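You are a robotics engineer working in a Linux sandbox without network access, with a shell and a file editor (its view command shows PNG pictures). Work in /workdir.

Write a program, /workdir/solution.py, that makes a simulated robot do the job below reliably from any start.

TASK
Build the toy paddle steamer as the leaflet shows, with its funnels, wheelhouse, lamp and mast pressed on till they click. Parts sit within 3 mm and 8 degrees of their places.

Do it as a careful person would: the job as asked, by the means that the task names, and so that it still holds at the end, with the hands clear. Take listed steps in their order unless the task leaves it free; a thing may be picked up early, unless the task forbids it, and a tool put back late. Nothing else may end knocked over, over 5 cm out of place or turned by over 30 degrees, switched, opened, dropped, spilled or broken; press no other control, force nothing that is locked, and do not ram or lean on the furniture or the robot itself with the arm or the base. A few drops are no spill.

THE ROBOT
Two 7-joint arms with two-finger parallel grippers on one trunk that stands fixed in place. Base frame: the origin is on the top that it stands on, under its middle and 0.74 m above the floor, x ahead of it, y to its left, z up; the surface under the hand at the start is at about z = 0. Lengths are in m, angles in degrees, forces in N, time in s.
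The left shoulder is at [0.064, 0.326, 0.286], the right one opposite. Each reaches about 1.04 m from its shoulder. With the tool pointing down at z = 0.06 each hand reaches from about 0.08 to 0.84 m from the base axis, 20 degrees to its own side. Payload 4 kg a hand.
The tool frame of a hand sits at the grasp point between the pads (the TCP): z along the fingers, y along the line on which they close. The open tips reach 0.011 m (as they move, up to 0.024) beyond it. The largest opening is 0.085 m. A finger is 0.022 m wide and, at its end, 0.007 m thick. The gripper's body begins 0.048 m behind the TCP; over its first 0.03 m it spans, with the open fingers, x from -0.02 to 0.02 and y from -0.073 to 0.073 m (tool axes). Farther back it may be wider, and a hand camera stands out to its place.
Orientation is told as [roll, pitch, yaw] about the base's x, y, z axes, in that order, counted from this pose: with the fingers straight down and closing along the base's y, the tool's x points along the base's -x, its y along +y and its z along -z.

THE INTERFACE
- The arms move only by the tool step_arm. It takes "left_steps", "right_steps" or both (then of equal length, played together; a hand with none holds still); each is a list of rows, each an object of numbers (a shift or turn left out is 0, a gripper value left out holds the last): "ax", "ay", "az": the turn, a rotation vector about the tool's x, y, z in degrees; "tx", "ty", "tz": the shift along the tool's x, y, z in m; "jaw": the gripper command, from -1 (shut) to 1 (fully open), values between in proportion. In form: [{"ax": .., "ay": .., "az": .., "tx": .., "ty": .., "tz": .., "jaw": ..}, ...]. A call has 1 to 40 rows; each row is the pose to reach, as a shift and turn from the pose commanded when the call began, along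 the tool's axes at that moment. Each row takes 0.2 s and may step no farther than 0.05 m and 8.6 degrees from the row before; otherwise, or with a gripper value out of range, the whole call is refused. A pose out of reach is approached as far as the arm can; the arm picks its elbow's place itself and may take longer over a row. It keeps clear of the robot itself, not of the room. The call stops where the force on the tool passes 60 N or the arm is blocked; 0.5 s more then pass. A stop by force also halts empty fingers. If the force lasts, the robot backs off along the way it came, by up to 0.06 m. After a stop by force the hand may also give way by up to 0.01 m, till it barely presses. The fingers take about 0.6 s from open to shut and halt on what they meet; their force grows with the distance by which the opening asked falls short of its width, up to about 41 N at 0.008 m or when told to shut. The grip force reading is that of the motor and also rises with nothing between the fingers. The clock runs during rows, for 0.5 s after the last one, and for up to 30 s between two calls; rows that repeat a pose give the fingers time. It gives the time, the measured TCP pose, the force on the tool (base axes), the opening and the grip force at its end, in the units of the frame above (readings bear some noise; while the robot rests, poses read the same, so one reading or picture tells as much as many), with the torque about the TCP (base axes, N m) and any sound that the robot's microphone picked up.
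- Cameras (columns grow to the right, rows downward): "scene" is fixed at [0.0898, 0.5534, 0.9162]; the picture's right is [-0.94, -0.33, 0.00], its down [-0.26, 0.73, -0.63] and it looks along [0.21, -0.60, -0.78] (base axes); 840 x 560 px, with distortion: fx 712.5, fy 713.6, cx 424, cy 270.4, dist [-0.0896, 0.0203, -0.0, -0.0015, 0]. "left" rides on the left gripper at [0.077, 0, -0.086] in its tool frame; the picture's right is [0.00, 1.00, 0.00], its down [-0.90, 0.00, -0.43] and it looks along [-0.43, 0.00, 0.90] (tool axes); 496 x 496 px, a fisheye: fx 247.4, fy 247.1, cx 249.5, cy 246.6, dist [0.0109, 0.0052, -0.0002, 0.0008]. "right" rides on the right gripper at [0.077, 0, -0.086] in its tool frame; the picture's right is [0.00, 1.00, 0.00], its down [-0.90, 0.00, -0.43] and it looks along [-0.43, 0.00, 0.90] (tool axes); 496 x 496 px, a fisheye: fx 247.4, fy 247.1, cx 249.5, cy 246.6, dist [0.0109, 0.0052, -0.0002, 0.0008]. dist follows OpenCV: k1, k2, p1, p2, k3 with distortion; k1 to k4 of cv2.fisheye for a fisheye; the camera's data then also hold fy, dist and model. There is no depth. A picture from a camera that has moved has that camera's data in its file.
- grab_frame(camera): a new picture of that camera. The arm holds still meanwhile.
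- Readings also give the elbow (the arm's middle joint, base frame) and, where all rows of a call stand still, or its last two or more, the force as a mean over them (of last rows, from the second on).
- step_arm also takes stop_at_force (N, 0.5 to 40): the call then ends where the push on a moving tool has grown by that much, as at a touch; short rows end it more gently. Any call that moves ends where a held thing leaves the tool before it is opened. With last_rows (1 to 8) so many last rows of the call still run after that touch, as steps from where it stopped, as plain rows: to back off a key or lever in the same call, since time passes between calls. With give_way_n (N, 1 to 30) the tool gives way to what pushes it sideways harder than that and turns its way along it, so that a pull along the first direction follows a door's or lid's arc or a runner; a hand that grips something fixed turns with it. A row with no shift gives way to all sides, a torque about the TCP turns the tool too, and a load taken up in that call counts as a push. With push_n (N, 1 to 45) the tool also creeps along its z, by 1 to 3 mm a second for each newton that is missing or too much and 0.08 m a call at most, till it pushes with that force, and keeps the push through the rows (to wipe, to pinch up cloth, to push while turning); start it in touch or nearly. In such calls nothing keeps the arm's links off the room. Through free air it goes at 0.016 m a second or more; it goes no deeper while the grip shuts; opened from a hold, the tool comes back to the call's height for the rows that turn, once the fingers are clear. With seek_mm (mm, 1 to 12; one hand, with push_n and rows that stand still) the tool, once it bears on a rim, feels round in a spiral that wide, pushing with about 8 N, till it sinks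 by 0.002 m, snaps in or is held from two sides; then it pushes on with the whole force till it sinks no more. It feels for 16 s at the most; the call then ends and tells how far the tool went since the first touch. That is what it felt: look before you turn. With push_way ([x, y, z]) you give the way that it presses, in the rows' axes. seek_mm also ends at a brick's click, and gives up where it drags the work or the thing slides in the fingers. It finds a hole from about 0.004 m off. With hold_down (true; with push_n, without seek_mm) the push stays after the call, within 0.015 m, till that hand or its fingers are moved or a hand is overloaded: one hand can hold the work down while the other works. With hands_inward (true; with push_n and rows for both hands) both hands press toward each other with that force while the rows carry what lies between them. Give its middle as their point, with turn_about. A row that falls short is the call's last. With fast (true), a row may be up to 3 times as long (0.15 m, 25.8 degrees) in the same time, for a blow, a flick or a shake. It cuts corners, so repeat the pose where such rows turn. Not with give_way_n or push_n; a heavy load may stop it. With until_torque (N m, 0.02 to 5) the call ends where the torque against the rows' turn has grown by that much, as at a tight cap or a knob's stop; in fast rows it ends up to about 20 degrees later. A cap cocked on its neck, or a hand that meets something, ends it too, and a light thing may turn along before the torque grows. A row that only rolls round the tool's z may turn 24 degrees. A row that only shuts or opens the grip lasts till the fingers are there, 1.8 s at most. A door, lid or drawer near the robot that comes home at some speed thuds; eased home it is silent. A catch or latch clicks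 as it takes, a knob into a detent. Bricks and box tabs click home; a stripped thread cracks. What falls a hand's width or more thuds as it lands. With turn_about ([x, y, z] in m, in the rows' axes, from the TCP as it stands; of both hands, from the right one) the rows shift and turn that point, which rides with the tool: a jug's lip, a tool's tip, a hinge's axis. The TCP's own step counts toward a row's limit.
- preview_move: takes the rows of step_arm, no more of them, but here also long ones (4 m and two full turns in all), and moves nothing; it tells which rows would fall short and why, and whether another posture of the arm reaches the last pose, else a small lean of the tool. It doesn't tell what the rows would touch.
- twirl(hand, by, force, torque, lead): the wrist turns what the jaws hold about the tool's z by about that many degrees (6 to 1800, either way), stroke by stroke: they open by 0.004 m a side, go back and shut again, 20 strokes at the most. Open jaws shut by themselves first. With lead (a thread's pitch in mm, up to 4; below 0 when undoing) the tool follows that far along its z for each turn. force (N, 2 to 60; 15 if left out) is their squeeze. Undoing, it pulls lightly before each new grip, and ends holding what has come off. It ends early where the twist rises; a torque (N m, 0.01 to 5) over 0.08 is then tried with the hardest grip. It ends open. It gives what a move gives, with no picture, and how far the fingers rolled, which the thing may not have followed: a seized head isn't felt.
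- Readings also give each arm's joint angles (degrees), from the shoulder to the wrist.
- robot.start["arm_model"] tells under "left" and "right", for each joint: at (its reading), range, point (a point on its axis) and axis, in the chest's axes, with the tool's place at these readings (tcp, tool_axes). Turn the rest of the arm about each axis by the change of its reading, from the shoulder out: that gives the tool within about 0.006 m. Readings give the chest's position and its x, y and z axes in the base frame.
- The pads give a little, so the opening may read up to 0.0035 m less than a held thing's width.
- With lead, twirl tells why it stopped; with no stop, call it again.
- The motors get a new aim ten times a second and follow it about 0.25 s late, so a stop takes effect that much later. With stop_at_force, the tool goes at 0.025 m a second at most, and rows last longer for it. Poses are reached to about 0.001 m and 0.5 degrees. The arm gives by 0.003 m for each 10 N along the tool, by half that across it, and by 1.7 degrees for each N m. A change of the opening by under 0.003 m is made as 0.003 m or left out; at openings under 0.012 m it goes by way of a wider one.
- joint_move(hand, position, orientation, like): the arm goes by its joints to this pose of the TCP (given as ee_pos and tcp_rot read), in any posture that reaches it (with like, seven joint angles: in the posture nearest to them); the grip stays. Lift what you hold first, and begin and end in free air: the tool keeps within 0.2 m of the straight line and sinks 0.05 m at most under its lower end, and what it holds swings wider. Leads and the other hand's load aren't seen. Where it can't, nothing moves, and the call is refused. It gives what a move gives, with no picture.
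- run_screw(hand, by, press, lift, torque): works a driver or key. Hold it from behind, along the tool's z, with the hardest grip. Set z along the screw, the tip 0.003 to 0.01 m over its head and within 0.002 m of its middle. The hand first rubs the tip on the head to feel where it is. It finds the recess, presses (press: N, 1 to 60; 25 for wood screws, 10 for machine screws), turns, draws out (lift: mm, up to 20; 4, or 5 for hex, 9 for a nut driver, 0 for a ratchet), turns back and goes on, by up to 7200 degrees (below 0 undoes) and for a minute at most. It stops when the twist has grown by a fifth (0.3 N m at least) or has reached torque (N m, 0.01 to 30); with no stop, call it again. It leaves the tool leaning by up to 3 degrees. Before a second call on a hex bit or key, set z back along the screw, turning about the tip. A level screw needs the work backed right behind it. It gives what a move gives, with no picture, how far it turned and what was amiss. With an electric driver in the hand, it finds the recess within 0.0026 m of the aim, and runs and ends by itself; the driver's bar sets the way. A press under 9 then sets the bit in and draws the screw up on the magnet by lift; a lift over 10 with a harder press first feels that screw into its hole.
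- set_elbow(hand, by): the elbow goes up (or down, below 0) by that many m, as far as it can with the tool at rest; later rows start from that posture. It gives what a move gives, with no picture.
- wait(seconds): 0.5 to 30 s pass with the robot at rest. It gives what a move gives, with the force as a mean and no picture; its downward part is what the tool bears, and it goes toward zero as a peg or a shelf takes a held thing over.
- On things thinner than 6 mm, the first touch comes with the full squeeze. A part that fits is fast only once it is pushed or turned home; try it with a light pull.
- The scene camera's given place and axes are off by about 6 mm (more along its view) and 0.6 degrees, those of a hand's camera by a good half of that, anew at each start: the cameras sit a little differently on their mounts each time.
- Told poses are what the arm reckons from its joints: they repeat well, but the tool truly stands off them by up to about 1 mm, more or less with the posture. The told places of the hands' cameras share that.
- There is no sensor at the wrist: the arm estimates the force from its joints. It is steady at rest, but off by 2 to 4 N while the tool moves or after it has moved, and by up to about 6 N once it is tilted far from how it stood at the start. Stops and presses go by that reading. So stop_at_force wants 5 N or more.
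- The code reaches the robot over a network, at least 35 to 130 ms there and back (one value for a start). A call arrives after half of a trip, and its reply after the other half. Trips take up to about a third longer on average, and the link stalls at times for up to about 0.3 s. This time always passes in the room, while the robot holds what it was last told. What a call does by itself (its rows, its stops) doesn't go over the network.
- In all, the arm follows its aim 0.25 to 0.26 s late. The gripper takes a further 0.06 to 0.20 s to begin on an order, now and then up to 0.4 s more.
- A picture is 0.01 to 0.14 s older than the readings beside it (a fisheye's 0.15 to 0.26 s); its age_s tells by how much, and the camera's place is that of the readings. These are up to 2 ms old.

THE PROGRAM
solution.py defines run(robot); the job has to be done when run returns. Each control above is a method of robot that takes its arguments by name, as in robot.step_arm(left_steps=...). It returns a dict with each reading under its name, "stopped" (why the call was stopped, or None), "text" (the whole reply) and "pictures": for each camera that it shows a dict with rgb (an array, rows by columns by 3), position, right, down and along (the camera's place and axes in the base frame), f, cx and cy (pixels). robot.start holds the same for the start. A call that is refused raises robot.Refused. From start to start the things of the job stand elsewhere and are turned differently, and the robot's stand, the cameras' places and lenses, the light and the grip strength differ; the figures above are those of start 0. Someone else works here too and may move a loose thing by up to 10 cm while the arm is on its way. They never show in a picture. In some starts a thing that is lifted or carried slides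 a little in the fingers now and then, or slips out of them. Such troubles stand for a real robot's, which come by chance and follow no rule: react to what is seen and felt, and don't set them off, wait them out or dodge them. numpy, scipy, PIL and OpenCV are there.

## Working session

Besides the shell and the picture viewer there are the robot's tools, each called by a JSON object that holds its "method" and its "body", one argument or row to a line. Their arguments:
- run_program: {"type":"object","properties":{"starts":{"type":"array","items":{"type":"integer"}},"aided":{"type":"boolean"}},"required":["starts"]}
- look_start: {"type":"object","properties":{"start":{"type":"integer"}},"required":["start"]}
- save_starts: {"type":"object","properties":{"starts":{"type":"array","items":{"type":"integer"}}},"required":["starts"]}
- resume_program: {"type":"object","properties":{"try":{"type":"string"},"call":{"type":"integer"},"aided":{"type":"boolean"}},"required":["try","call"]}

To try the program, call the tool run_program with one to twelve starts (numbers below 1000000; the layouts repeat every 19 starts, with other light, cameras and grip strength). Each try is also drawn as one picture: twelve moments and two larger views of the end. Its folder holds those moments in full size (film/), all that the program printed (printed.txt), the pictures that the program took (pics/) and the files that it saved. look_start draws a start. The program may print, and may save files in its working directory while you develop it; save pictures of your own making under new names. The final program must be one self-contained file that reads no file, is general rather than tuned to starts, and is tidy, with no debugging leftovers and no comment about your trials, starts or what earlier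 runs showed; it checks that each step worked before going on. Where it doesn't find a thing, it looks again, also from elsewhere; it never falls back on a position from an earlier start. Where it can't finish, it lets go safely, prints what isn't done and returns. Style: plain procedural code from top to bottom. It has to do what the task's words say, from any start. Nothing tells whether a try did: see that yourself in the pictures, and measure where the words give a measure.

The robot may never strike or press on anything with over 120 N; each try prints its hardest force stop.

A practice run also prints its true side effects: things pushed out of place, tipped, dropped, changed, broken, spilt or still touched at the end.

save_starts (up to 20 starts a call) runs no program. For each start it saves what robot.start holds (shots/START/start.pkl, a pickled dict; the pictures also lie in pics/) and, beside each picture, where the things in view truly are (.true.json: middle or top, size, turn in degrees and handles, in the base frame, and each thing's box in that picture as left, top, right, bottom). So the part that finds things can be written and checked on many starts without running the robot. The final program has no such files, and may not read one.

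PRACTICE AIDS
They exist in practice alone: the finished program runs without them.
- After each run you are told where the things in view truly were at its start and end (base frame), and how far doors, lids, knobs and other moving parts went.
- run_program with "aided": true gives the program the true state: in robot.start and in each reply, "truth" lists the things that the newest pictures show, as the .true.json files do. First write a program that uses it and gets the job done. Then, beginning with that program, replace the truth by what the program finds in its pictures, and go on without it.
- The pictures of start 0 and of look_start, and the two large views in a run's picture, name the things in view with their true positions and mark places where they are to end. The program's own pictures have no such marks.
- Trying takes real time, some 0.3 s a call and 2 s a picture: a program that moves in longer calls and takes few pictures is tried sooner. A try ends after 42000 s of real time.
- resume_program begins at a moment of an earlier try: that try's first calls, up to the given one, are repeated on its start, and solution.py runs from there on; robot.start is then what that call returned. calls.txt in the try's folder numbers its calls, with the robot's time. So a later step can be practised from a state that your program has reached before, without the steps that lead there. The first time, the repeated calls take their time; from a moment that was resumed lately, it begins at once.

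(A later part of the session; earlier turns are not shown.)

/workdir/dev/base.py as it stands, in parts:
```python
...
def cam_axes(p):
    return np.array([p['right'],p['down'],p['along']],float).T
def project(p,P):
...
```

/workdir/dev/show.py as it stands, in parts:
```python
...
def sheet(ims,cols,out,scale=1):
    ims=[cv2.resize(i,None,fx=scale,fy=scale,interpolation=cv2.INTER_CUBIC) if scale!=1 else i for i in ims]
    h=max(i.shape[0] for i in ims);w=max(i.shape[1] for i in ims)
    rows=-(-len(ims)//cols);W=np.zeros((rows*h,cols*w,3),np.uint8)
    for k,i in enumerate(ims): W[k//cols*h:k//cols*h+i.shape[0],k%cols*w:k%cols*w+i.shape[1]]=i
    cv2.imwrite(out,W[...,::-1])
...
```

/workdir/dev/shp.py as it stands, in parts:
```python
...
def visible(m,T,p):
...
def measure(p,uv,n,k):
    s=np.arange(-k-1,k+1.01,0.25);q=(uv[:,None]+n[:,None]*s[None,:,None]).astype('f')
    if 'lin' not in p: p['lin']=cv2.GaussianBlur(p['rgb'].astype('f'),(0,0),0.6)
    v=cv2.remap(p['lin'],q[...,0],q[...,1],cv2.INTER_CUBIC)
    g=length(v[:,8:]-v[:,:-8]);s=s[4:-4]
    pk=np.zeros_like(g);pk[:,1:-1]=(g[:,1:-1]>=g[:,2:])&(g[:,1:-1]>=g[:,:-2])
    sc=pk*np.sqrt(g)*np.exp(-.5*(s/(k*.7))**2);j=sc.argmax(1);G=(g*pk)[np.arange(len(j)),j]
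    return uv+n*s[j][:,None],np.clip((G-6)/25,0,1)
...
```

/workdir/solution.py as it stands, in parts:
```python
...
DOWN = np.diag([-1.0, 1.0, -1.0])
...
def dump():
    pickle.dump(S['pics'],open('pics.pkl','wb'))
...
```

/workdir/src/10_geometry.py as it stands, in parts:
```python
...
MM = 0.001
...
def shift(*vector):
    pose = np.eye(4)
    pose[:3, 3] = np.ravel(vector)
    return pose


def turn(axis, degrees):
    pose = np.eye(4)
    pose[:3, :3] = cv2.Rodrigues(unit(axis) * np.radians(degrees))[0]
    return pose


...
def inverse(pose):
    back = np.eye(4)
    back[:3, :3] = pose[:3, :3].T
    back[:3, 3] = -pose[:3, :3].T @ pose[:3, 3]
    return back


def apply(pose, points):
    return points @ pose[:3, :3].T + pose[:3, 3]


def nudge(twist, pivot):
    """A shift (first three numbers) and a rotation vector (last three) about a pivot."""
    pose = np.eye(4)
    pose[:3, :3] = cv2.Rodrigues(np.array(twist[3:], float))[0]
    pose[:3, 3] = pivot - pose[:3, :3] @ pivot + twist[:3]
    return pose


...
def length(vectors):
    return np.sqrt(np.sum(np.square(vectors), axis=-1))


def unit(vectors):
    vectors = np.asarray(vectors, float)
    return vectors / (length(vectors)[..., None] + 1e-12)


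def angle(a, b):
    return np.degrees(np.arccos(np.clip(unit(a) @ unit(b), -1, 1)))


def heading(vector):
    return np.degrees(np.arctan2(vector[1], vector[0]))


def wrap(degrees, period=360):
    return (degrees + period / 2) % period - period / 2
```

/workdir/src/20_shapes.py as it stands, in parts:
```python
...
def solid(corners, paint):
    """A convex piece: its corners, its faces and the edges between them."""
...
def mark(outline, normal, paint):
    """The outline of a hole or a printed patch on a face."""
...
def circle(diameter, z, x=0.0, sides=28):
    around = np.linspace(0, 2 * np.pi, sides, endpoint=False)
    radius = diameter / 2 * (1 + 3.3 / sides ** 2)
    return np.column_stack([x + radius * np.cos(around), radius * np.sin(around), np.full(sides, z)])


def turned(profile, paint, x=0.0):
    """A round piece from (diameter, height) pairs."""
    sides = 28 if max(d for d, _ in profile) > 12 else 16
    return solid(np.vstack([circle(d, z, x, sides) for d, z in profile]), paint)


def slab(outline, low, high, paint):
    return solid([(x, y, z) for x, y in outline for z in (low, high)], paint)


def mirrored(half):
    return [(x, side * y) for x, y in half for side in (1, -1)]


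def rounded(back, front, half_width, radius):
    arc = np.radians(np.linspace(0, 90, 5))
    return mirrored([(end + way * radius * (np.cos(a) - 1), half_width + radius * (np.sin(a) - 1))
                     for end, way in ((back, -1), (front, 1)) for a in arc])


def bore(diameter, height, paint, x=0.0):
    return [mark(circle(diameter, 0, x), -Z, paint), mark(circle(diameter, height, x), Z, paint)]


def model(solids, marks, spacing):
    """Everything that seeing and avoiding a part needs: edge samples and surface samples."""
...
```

View /workdir/pics/b.png

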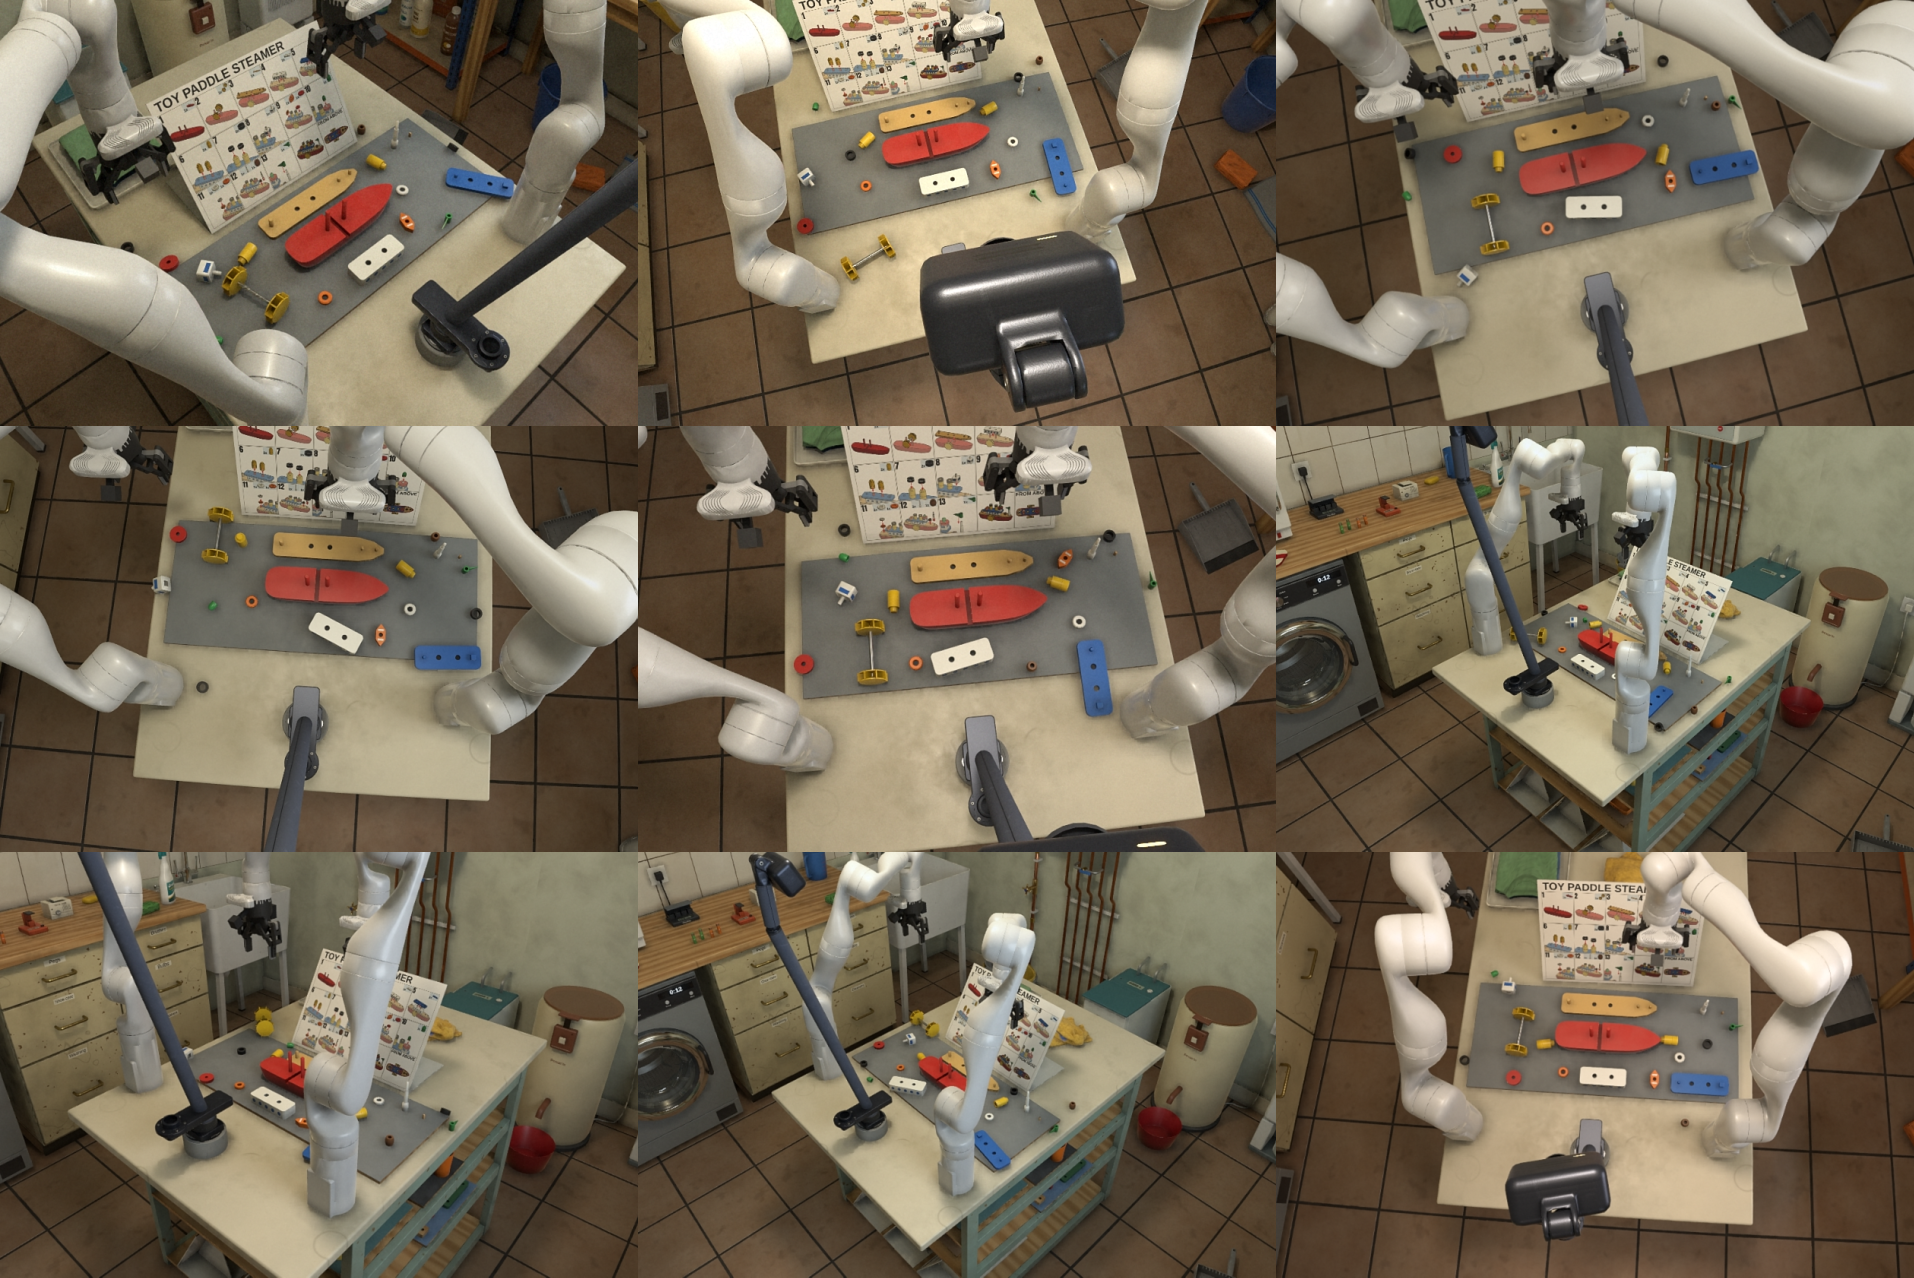

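```bash
cd /workdir && python3 - <<'E'
import sys; sys.path.insert(0,'dev')
from base import *
from show import *
np.set_printoptions(precision=3,suppress=True,linewidth=170)
P=pickle.load(open('dev/cal0.pkl','rb'))
ims=[]
for i in (9,30,50):
    p=P[i];t,R=p['tool'];w=p['width']
    tip=0.011+np.sqrt(0.0575**2-(0.037-(0.085-w)/2)**2)-0.044
    for s in (-1,1):
        C=np.array([(x,s*(w/2+y),tip-z) for x in (-.011,.011) for y in (0,.0065) for z in (0,.0375)])
        uv=project(p,t+C@R.T);c=uv.mean(0).astype(int)
        im=cv2.resize(p['rgb'][c[1]-50:c[1]+50,c[0]-32:c[0]+32],None,fx=5,fy=5,interpolation=cv2.INTER_CUBIC)
        im=(255*(im/255)**.6).astype(np.uint8)
        for q in uv: cv2.circle(im,tuple(((q-c+(32,50)+.5)*5).astype(int)),2,(255,0,0),-1)
        ims.append(im)
sheet(ims,6,'pics/a.png')
G=np.array([(x,y,.009) for x in np.arange(.22,.49,.005) for y in np.arange(-.37,.33,.005)])
for i in [0,1,5,10,13,17,22,26,28,29,37,38,44,48]:
    p=P[i];uv=project(p,G).astype(int);k=(np.hypot(*(uv-248).T)<230)&(uv[:,1]<285)
    c=np.median(p['rgb'][uv[k,1],uv[k,0]],0);print(i,c,c/c[1],p['rgb'][440:470,230:270].mean((0,1)))
for s in range(0,19,3):
    d=pickle.load(open(f'shots/{s}/start.pkl','rb'))['pictures']
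    print([(d[c]['f'],d[c]['cx'],d[c]['cy'],d[c]['dist'][0]) for c in ('left','right')])
E
```

```text
0 [101.  98.  88.] [1.031 1.    0.898] [23.102 21.172 15.908]
1 [109.  94.  82.] [1.16  1.    0.872] [23.709 21.604 16.509]
5 [115. 100.  81.] [1.15 1.   0.81] [31.331 27.913 22.267]
10 [98. 72. 61.] [1.361 1.    0.847] [21.907 19.819 15.652]
13 [104.  92.  74.] [1.13  1.    0.804] [21.416 16.535 12.131]
17 [115. 113. 106.] [1.018 1.    0.938] [21.616 19.497 14.654]
22 [94. 93. 86.] [1.011 1.    0.925] [20.907 19.649 15.334]
26 [100.  98.  88.] [1.02  1.    0.898] [13.895 11.625  7.893]
28 [103.  98.  87.] [1.051 1.    0.888] [20.864 19.154 14.518]
29 [100.  95.  85.] [1.053 1.    0.895] [24.038 22.012 17.287]
37 [122. 103.  91.] [1.184 1.    0.883] [19.862 17.179 12.616]
38 [88.  81.  61.5] [1.086 1.    0.759] [19.642 17.153 12.543]
44 [133.  129.5 118. ] [1.027 1.    0.911] [19.542 16.363 10.934]
48 [109.  92.  83.] [1.185 1.    0.902] [21.499 19.599 17.371]
[(247.4, 249.5, 246.6, np.float64(0.0109)), (247.4, 249.5, 246.6, np.float64(0.0109))]
[(247.4, 249.5, 246.6, np.float64(0.0109)), (247.4, 249.5, 246.6, np.float64(0.0109))]
[(247.4, 249.5, 246.6, np.float64(0.0109)), (247.4, 249.5, 246.6, np.float64(0.0109))]
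[(247.4, 249.5, 246.6, np.float64(0.0109)), (247.4, 249.5, 246.6, np.float64(0.0109))]
[(247.4, 249.5, 246.6, np.float64(0.0109)), (247.4, 249.5, 246.6, np.float64(0.0109))]
[(247.4, 249.5, 246.6, np.float64(0.0109)), (247.4, 249.5, 246.6, np.float64(0.0109))]
[(247.4, 249.5, 246.6, np.float64(0.0109)), (247.4, 249.5, 246.6, np.float64(0.0109))]
```

View /workdir/pics/a.png

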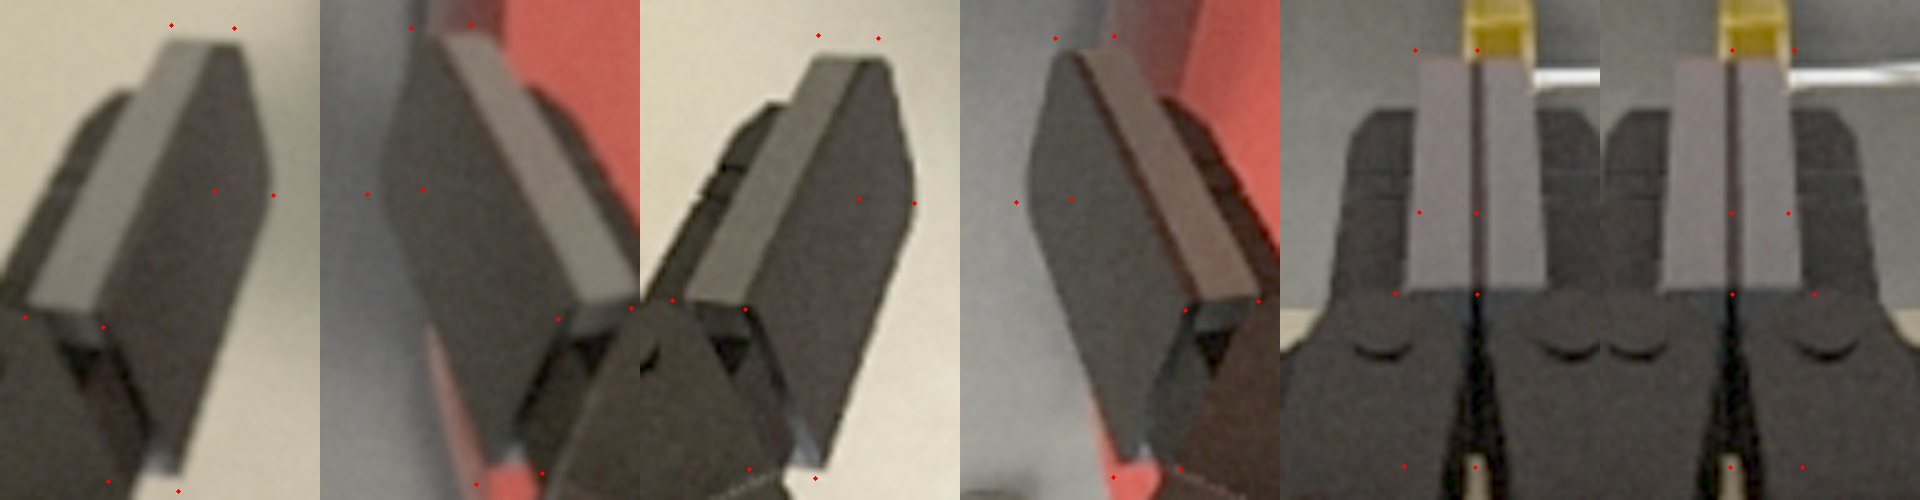

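```bash
cd /workdir && python3 - <<'E'
import sys; sys.path.insert(0,'dev')
from base import *
np.set_printoptions(precision=2,suppress=True,linewidth=170)
P=pickle.load(open('runs/004_start0/pics.pkl','rb'))
for h in ('left','right'):
    A=np.array([np.r_[p['tool'][1].T@(p['position']-p['tool'][0])*1e3,Rot.from_matrix(p['tool'][1].T@cam_axes(p)).as_euler('zyx',degrees=True)] for p in P if p['cam']==h])
    print(A.mean(0),A.std(0),abs(A-A.mean(0)).max(0))
E
cat > src/30_parts.py <<'E'
# ---------------------------------------------------------------- the kit
# Each part's frame has its origin under its socket, z up and x toward the bow.

POST = 22
HULL_TOP, DECK, SALOON, UPPER = 36.0, 8.0, 26.0, 8.0
BOARD_TOP = 9 * MM
HULL_LINE = [(-119, 8), (-117, 19.7), (-111, 29), (-100, 35.1), (-80, 37.5), (-50, 38.3), (-4.8, 38.3),
             (4.8, 38.3), (40, 38.3), (70, 37), (95, 34.6), (120, 28.2), (140, 19.4), (155, 9.6), (161.3, 2)]


def hull_shape():
    halves = [mirrored([(x, y) for x, y in HULL_LINE if x * side > 0]) for side in (-1, 1)]
    solids = [solid([(x, y, z) for x, y in half for z in (17, HULL_TOP)]
                    + [(x if abs(x) < 10 else x * 0.88, y * 0.87, 0) for x, y in half], "red")
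              for half in halves]
    solids.append(solid([(x, y * wide, z) for x, y in mirrored([(-5.2, 38.5), (5.2, 38.5)])
                         for wide, z in ((0.87, 0), (1, 17), (1, HULL_TOP - 9))], "red"))
    solids += [turned([(10, HULL_TOP), (10, 97), (8, 100)], "red", x) for x in (-POST, POST)]
    return model(solids, [], 2.5)


def axle_shape():
    def drum(diameter, ends, paint, sides):
        return solid(np.vstack([circle(diameter, y, 0, sides) for y in ends])[:, [0, 2, 1]], paint)
    return model([drum(48, (45, 60), "yellow", 28), drum(48, (-60, -45), "yellow", 28),
                  drum(6, (-45, 45), "steel", 12)], [], 2)


def post_holes(height, paint):
    return bore(11.3, height, paint, -POST) + bore(11.3, height, paint, POST)


def peg(diameter, low, high, paint, x=0.0):
    return turned([(diameter, low), (diameter, high - 3), (diameter - 2, high)], paint, x)


def deck_shape():
    stern = [(x, y) for x, y in rounded(-110, 0, 29, 12) if x < -50]
    plate = slab(stern + mirrored([(90, 29), (125, 21), (148.5, 6)]), 0, DECK, "tan")
    pegs = [peg(10, DECK, 32, "tan", -92), peg(8, DECK, 20, "tan", 98), peg(8, DECK, 22, "tan", 131)]
    return model([plate] + pegs, post_holes(DECK, "tan"), 2)


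def saloon_shape():
    return model([slab(rounded(-60, 60, 23, 8), 0, SALOON, "white")], post_holes(SALOON, "white"), 2)


def upper_deck_shape():
    return model([slab(rounded(-76, 76, 27, 12), 0, UPPER, "blue"), peg(8, UPPER, 17, "blue", -56),
                  slab(mirrored([(50.3, 5.7), (61.7, 5.7)]), UPPER, 15, "blue")],
                 post_holes(UPPER, "blue"), 1.5)


def funnel_shape():
    return model([turned([(24, 0), (24, 36)], "yellow"), turned([(15, 36), (15, 42.5), (13.3, 44.7)], "yellow")],
                 bore(11, 36, "yellow")[:1], 1.5)


def ring_shape(profile, hole, paint):
    return model([turned(profile, paint)], bore(hole, profile[-1][1], paint), 1.2)


def wheelhouse_shape():
    socket = mark([(-6.4, -6.4, 0), (6.4, -6.4, 0), (6.4, 6.4, 0), (-6.4, 6.4, 0)], -Z, "white")
    pane = ((-1, 13), (1, 13), (1, 22), (-1, 22))
    windows = [mark([(15 * side, 11 * u, z) for u, z in pane], side * X, "white") for side in (1, -1)]
    windows += [mark([(9 * u, 17 * side, z) for u, z in pane], side * Y, "white") for side in (1, -1)]
    return model([slab(rounded(-15, 15, 17, 4), 0, 26, "white"), peg(8, 26, 44, "white")],
                 [socket] + windows, 1.3)


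def lifeboat_shape():
    thwarts = [mark([(x, side * y, 13) for x, y in ((-7, 8.8), (7, 8.8), (7, 13.2), (-7, 13.2))], Z, "orange")
               for side in (1, -1)]
    return model([slab(mirrored([(-11, 11), (11, 11), (-1.3, 24.8), (1.3, 24.8)]), 0, 13, "orange")],
                 bore(9, 13, "orange") + thwarts, 1.2)


def lamp_shape():
    return model([turned([(16, 0), (16, 13.5), (14.6, 16), (9, 19.5)], "green")], bore(9, 20, "green")[:1], 1)


def mast_shape():
    return model([turned([(16, 0), (16, 19.7), (10, 23.5)], "white"), turned([(10, 23), (10, 58)], "white"),
                  peg(6.3, 58, 82, "white")], bore(9, 20, "white")[:1], 1.5)


def flag_shape():
    pennant = solid([(x, y, z) for x, z in ((-6, 1.3), (-6, 18.7), (-32, 10)) for y in (-0.9, 0.9)], "green")
    return model([turned([(13.8, 0), (13.8, 20)], "green"), pennant], bore(7.2, 20, "green"), 1)


@lru_cache(maxsize=None)
def shape_of(kind):
    buoy = [(23, 0), (26.6, 1.3), (27.8, 3.2), (27.8, 5.8), (26.6, 7.7), (23, 9)]
    rings = {"funnel top": ([(25.8, 0), (25.8, 12)], 16, "black"),
             "roof": ([(40, 0), (40, 9)], 9, "red"),
             "orange ring": (buoy, 12, "orange"), "white ring": (buoy, 12, "white"),
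             "barrel": ([(17.2, 0), (20.7, 7.5), (20.7, 12.5), (17.2, 20)], 9, "brown")}
    if kind in rings:
        return ring_shape(*rings[kind])
    if kind == "board":
        return model([slab(mirrored([(-147, 360), (147, 360)]), 0, 9, "grey")], [], 8)
    if kind == "leaflet":
        return model([solid([(x, y, z) for x, z in ((0, 0), (136, 266), (172, 0)) for y in (-210, 210)],
                            "paper")], [], 8)
    return {"hull": hull_shape, "axle": axle_shape, "main deck": deck_shape, "saloon": saloon_shape,
            "upper deck": upper_deck_shape, "funnel": funnel_shape, "wheelhouse": wheelhouse_shape,
            "lifeboat": lifeboat_shape, "lamp": lamp_shape, "mast": mast_shape, "flag": flag_shape}[kind]()


E
cat > dev/cal1.py <<'E'
exec(open('dev/shp.py').read());exec(open('src/30_parts.py').read())
from base import Rot
P=pickle.load(open('dev/cal0.pkl','rb'))[:45]
O={'saloon':shift(.251,-.021,.0085)@turn(Z,-90),'main deck':shift(.456,-.006,.009)@turn(Z,-90),'upper deck':shift(.231,-.3277,.0085)@turn(Z,114.7),'lifeboat':shift(.2703,-.145,.0085)@turn(Z,53.4),'roof':shift(.2187,.2886,.008)}
names=list(O)
def fix(p,x,o):
    A=cam_axes(p);q=dict(p);q['position']=p['position']+A@x[:3]*1e-3+o[:3]*1e-3
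    q['right'],q['down'],q['along']=(Rot.from_rotvec(o[3:],degrees=True).as_matrix()@A@Rot.from_rotvec(x[3:6],degrees=True).as_matrix()).T
    q['f']=p['f']+x[6];q['fy']=p['fy']+x[6];q['cx']=p['cx']+x[7];q['cy']=p['cy']+x[8];return q
N=18+6*len(O)+6*len(P);x=np.zeros(N)
def un(x):
    c={'left':x[:9],'right':x[9:18]};o=x[18+6*len(O):].reshape(-1,6)
    return [fix(p,c[p['cam']],o[i]) for i,p in enumerate(P)],[O[n]@nudge(x[18+6*j:24+6*j]*[1e-3,1e-3,1e-3,.01745,.01745,.01745],np.zeros(3)) for j,n in enumerate(names)]
for p in P: p['lin']=cv2.GaussianBlur(p['rgb'].astype('f'),(0,0),0.6)
for k,lens in ((3,.01),(2,.01),(1.5,5)):
    Q,T=un(x);obs=[]
    for i,p in enumerate(Q):
        for j,n in enumerate(names):
            if length(T[j][:3,3]-p['position'])>0.3: continue
            W,uv,nn,w=visible(shape_of(n),T[j],p)
            if len(W)<30: continue
            q,cf=measure(p,uv,nn,k);ok=(cf>.7)&(length(q-uv)<k*.7)
            obs.append((i,j,apply(inverse(T[j]),W)[ok],q[ok],nn[ok]))
    sg=np.r_[np.tile([5,5,5,1,1,1,lens,lens,lens],2),np.tile([5,5,.5,.05,.05,5],len(O)),np.tile([.4,.4,.4,.06,.06,.06],len(P))]
    def res(x):
        Q,T=un(x)
        return np.concatenate([np.sum((project(Q[i],apply(T[j],L))-q)*n,1)/.5 for i,j,L,q,n in obs]+[x/sg])
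    r=res(x);J=np.array([(res(x+1e-3*e)-r)*1e3 for e in np.eye(N)]).T
    C=np.linalg.inv(J.T@J);x=x-C@J.T@r
    print(x[:9],x[9:18],np.sqrt(np.diag(C))[9:18],np.std(res(x))*.5)
o=x[18+6*len(O):].reshape(-1,6);print(o.std(0));print(np.c_[np.arange(17),o[:17]])
E
time python3 dev/cal1.py
```

```text
[ 75.03  -0.44 -85.7   89.99 -25.5    0.  ] [0.39 0.19 0.28 0.04 0.13 0.12] [1.17 0.4  0.54 0.07 0.24 0.22]
[ 74.85   0.61 -85.79  90.   -25.45   0.03] [0.3  0.25 0.37 0.05 0.1  0.08] [0.7  0.67 0.89 0.08 0.25 0.19]
[ 0.19 -0.09 -0.92 -0.12 -0.12  0.3  -0.   -0.    0.  ] [ 0.27  1.31 -0.69  0.32 -0.07 -0.01  0.    0.    0.  ] [0.09 0.13 0.18 0.02 0.02 0.02 0.01 0.01 0.01] 0.5120179262045953
[ 0.45 -0.36 -0.75 -0.21 -0.18  0.33 -0.   -0.    0.  ] [ 0.33  1.32 -0.56  0.35 -0.08  0.01  0.    0.    0.  ] [0.09 0.13 0.18 0.02 0.02 0.02 0.01 0.01 0.01] 0.40922734130382477
[ 0.4  -0.39 -0.91 -0.58 -0.67  0.3   0.32 -2.17  1.52] [ 0.36  1.46 -0.94  0.17 -0.03  0.02  0.51  0.24  0.97] [0.1  0.14 0.21 0.04 0.05 0.02 0.12 0.22 0.18] 0.3742191854159628
[0.44 0.56 0.51 0.09 0.05 0.07]
[[ 0.   -0.07  0.08 -0.35 -0.04  0.06 -0.12]
 [ 1.    0.13  0.23  0.02 -0.1  -0.01 -0.  ]
 [ 2.   -0.69  0.04 -0.69  0.02  0.    0.04]
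 [ 3.    0.28 -0.21 -0.55 -0.06  0.09 -0.08]
 [ 4.   -0.63  0.43 -0.58  0.04  0.    0.03]
 [ 5.    0.03  0.23 -0.34 -0.04  0.16 -0.04]
 [ 6.   -0.5   0.6  -0.25 -0.19 -0.11 -0.02]
 [ 7.    0.55  0.28  0.01 -0.04  0.07 -0.01]
 [ 8.   -0.06  0.54  0.09  0.27  0.02  0.15]
 [ 9.   -0.5   0.69  0.2   0.11  0.02 -0.03]
 [10.   -1.    0.26 -0.02 -0.13  0.06 -0.08]
 [11.   -0.49 -0.06 -0.56  0.03 -0.04  0.01]
 [12.   -0.13  0.31 -0.38  0.05  0.14  0.06]
 [13.   -0.27  0.57  0.28 -0.03 -0.   -0.06]
 [14.   -0.03  0.65 -0.24  0.05 -0.1   0.08]
 [15.   -0.5   0.14  1.1   0.15  0.05  0.06]
 [16.   -0.5   0.19 -0.34  0.03  0.02  0.  ]]
real	0m4.508s
user	0m4.695s
sys	0m0.413s
```

```bash
cd /workdir && cat >> dev/cal1.py <<'E'
import re
L=[l for l in open('runs/004_start0/printed.txt') if 'err' in l]
M=[[np.array(list(map(float,g.split()))) for g in re.findall(r'\[([^\],]*?)\]',l)[:3]] for l in L]
R0=pickle.load(open('runs/004_start0/pics.pkl','rb'))[:45]
out=[]
for i,p in enumerate(R0):
    c,e,er=min(M,key=lambda m:length(m[0]+m[1]*1e-3-p['tool'][0]))
    if abs(e).max()>3: continue
    Rc=Rot.from_rotvec(-er,degrees=True).as_matrix()@p['tool'][1]
    ce=(p['position']-c-Rc@np.array([.07495,-.0005 if p['cam']=='left' else .0005,-.0857]))*1e3
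    cr=Rot.from_matrix(cam_axes(p)@(Rc@Rot.from_euler('zyx',[90,-25.5,0],degrees=True).as_matrix()).T).as_rotvec(degrees=True)
    out.append(np.r_[e,ce,o[i,:3],er,cr,o[i,3:]])
out=np.array(out);print(out.std(0));print(out.mean(0))
C=np.corrcoef(out.T)
for a,b in ((0,3),(0,6),(3,6),(9,12),(9,15),(12,15)): print(a,b,[round(C[a+k,b+k],2) for k in range(3)])
E
python3 dev/cal1.py | tail -8
```

```text
[0.41 0.29 0.41 0.46 0.33 0.39 0.43 0.44 0.52 0.15 0.1  0.14 0.12 0.11 0.14 0.08 0.06 0.06]
[-0.    0.05 -0.2  -0.13  0.03 -0.06 -0.02  0.07 -0.02  0.01  0.01  0.06 -0.11 -0.08  0.05  0.02  0.01  0.01]
0 3 [np.float64(0.58), np.float64(0.61), np.float64(0.66)]
0 6 [np.float64(0.03), np.float64(0.03), np.float64(0.01)]
3 6 [np.float64(-0.01), np.float64(0.13), np.float64(-0.08)]
9 12 [np.float64(0.92), np.float64(0.89), np.float64(0.96)]
9 15 [np.float64(-0.07), np.float64(0.14), np.float64(0.18)]
12 15 [np.float64(-0.07), np.float64(0.12), np.float64(0.16)]
```

```bash
cd /workdir && cat > src/40_robot.py <<'E'
# ---------------------------------------------------------------- the robot's body

SIDE = {"left": 1, "right": -1}
OTHER = {"left": "right", "right": "left"}
UPPER_ARM, FOREARM, WRIST = 0.4208, 0.3143, 0.3095
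OPEN = 0.085
PAD_HALF, PAD_LENGTH = 11 * MM, 37.5 * MM


def tip_reach(opening):
    """How far the finger tips reach beyond the TCP."""
    return np.sqrt(0.0575 ** 2 - (0.037 - (OPEN - opening) / 2) ** 2) - 0.033


def hand_boxes(opening):
    """The hand as boxes in the tool frame: low corners and high corners. The pads come first."""
    y, tip = opening / 2 / MM, tip_reach(opening) / MM
    outer = max(y + 32, 64)
    finger = [(-11, y, tip - 38, 11, y + 7.5, tip), (-11, y + 6, tip - 40, 11, y + 13.5, tip - 7),
              (-14, y + 3, tip - 56, 14, y + 32, tip - 41),
              (-19.5, min(y, 8 + y / 2), -62, 19.5, y + 15, tip - 38),
              (-14, y + 10, -62, 14, max(y + 32, 50), tip - 54), (-20, 0, -95, 20, outer, -50)]
    boxes = [(x0, min(s * y0, s * y1), z0, x1, max(s * y0, s * y1), z1)
             for x0, y0, z0, x1, y1, z1 in finger for s in (1, -1)]
    boxes += [(-18, -25, -90, 18, 25, -48), (-30, -38, -100, 30, 38, -85), (-39, -39, -145, 39, 39, -98),
              (-58, -20, -125, -30, 20, -86), (62, -17, -115, 99, 17, -80), (35, -10, -125, 70, 10, -100),
              (30, -47, -178, 76, 47, -138), (-44, -44, -260, 44, 44, -145)]
    boxes = np.array(boxes) * MM
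    return boxes[:, :3], boxes[:, 3:]


def shoulder_of(hand):
    return np.array([0.06, 0.33 * SIDE[hand], 0.2857])


def posture(hand, pose, swivel=0.0):
    """Joint angles, elbow and wrist for a tool pose, with the elbow swung aside by swivel degrees."""
    shoulder = shoulder_of(hand)
    wrist = pose[:3, 3] - WRIST * pose[:3, 2]
    line = wrist - shoulder
    span = length(line)
    bend = np.arccos(np.clip((span ** 2 - UPPER_ARM ** 2 - FOREARM ** 2) / (2 * UPPER_ARM * FOREARM), -1, 1))
    lean = np.arccos(line[2] / span) - np.arctan2(FOREARM * np.sin(bend), UPPER_ARM + FOREARM * np.cos(bend))
    upper = turn(line, swivel) @ turn(Z, heading(line)) @ turn(Y, np.degrees(lean))
    rest = (upper @ turn(Y, np.degrees(bend))).T @ pose @ np.diag([-1, -1, 1, 1])
    first, last = euler_zyz(upper), euler_zyz(rest)
    if abs(first[2]) > 90:
        first = wrap(first * [1, -1, 1] + [180, 0, 180])
    side = SIDE[hand]
    joints = np.r_[first * [-side, 1, side], np.degrees(bend), last * [side, 1, side]]
    return joints, shoulder + UPPER_ARM * upper[:3, 2], wrist


def euler_zyz(m):
    return np.degrees([np.arctan2(m[1, 2], m[0, 2]), np.arccos(np.clip(m[2, 2], -1, 1)),
                       np.arctan2(m[2, 1], -m[2, 0])])


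def polar_of(hand, pose, last_joint):
    """A pose as its arm sees it: bearing, distance, height, lean (two numbers) and spin."""
    line = pose[:3, 3] - shoulder_of(hand)
    local = turn(Z, -heading(line)) @ pose
    lean = unit(np.cross(-Z, local[:3, 2])) * angle(-Z, local[:3, 2])
    spin = heading((turn(lean, -length(lean)) @ local)[:3, 0])
    near = -SIDE[hand] * last_joint
    return np.array([heading(line), length(line[:2]), pose[2, 3], *lean[:2], near + wrap(spin - near)])


def from_polar(hand, polar):
    bearing, distance, height, lean_x, lean_y, spin = polar
    return (shift(shoulder_of(hand) * [1, 1, 0]) @ turn(Z, bearing) @ shift(distance, 0, height)
            @ turn([lean_x, lean_y, 0], np.hypot(lean_x, lean_y)) @ turn(Z, spin + 180) @ DOWN)


E
cat > dev/e3.py <<'E'
import pickle
def read_pose(r,h):
    T=shift(r[h+'_ee_pos']);T[:3,:3]=Rotation.from_euler('xyz',r[h+'_tcp_rot'],degrees=True).as_matrix()@DOWN[:3,:3];return T
def row(a,b):
    d=inverse(a)@b
    return dict(zip(('tx','ty','tz','ax','ay','az'),map(float,[*d[:3,3],*Rotation.from_matrix(d[:3,:3]).as_rotvec(degrees=True)])))
def path(w,h,goal,start=None):
    s=w['aim'][h] if start is None else start
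    a=polar_of(h,s,w['r'][h+'_joint angles'][6] if start is None else posture(h,s)[0][6]);b=polar_of(h,goal,posture(h,goal)[0][6])
    for n in range(1,200):
        P=[from_polar(h,a+(b-a)*i/n) for i in range(n+1)]
        g=np.array([gap(p,q) for p,q in zip(P,P[1:])]).max(0)
        if g[0]<0.048 and g[1]<8.4: return P[1:]
def go(w,goals):
    paths={h:path(w,h,g) for h,g in goals.items()};n=max(map(len,paths.values()))
    paths={h:p+[p[-1]]*(n-len(p)) for h,p in paths.items()}
    t0=w['r']['clock']
    for k in range(0,n,40):
        w['r']=r=w['robot'].step_arm(**{h+'_steps':[row(w['aim'][h],q) for q in p[k:k+40]] for h,p in paths.items()})
        for h,p in paths.items():
            w['aim'][h]=p[k:k+40][-1]
            if gap(w['aim'][h],read_pose(r,h))[0]>0.003 or r['stopped']: w['aim'][h]=read_pose(r,h);print('SHORT',r['text'])
    for h in goals: print(h,n,round(r['clock']-t0,1),np.round(gap(goals[h],read_pose(r,h)),4),np.round(posture(h,goals[h])[0]),np.round(r[h+'_joint angles']))
def snap(w,h):
    r=w['robot'].grab_frame(camera=h);p=dict(r['pictures'][h]);p['cam']=h;p['reading']={k:v for k,v in w['r'].items() if k not in('pictures','text')}
    w['pics'].append(p)
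def tool(x,y,z,yaw=0,tilt=0): return shift(x,y,z)@turn(Z,yaw)@turn(Y,-tilt)@DOWN
def run(robot):
    w=dict(robot=robot,r=robot.start,pics=[],aim={h:read_pose(robot.start,h) for h in HANDS})
    for x,y,z,yaw,tilt in [(0.54,0.34,0.26,30,0),(0.36,0.3,0.22,30,0),(0.25,0.22,0.2,0,-15)]:
        go(w,{h:tool(x,y*SIDE[h],z,yaw*SIDE[h],tilt) for h in HANDS});time.sleep(.5)
        for h in HANDS: snap(w,h)
    for h in HANDS:
        s=SIDE[h];o=OTHER[h]
        for i,(x,y,z,yaw,tilt) in enumerate([(0.33,0.05,0.19,0,0),(0.32,0.08,0.19,90,10),(0.33,0.05,0.19,180,0)]):
            go(w,{h:tool(x,y*s,z,yaw*s,tilt),**({o:tool(0.36,-0.36*s,0.22,-60*s)} if i==0 else {})});time.sleep(.5);snap(w,h)
    pickle.dump(w['pics'],open('pics.pkl','wb'))
E
cat src/10*.py src/40*.py dev/e3.py > solution.py
```

```text
(no output)
```

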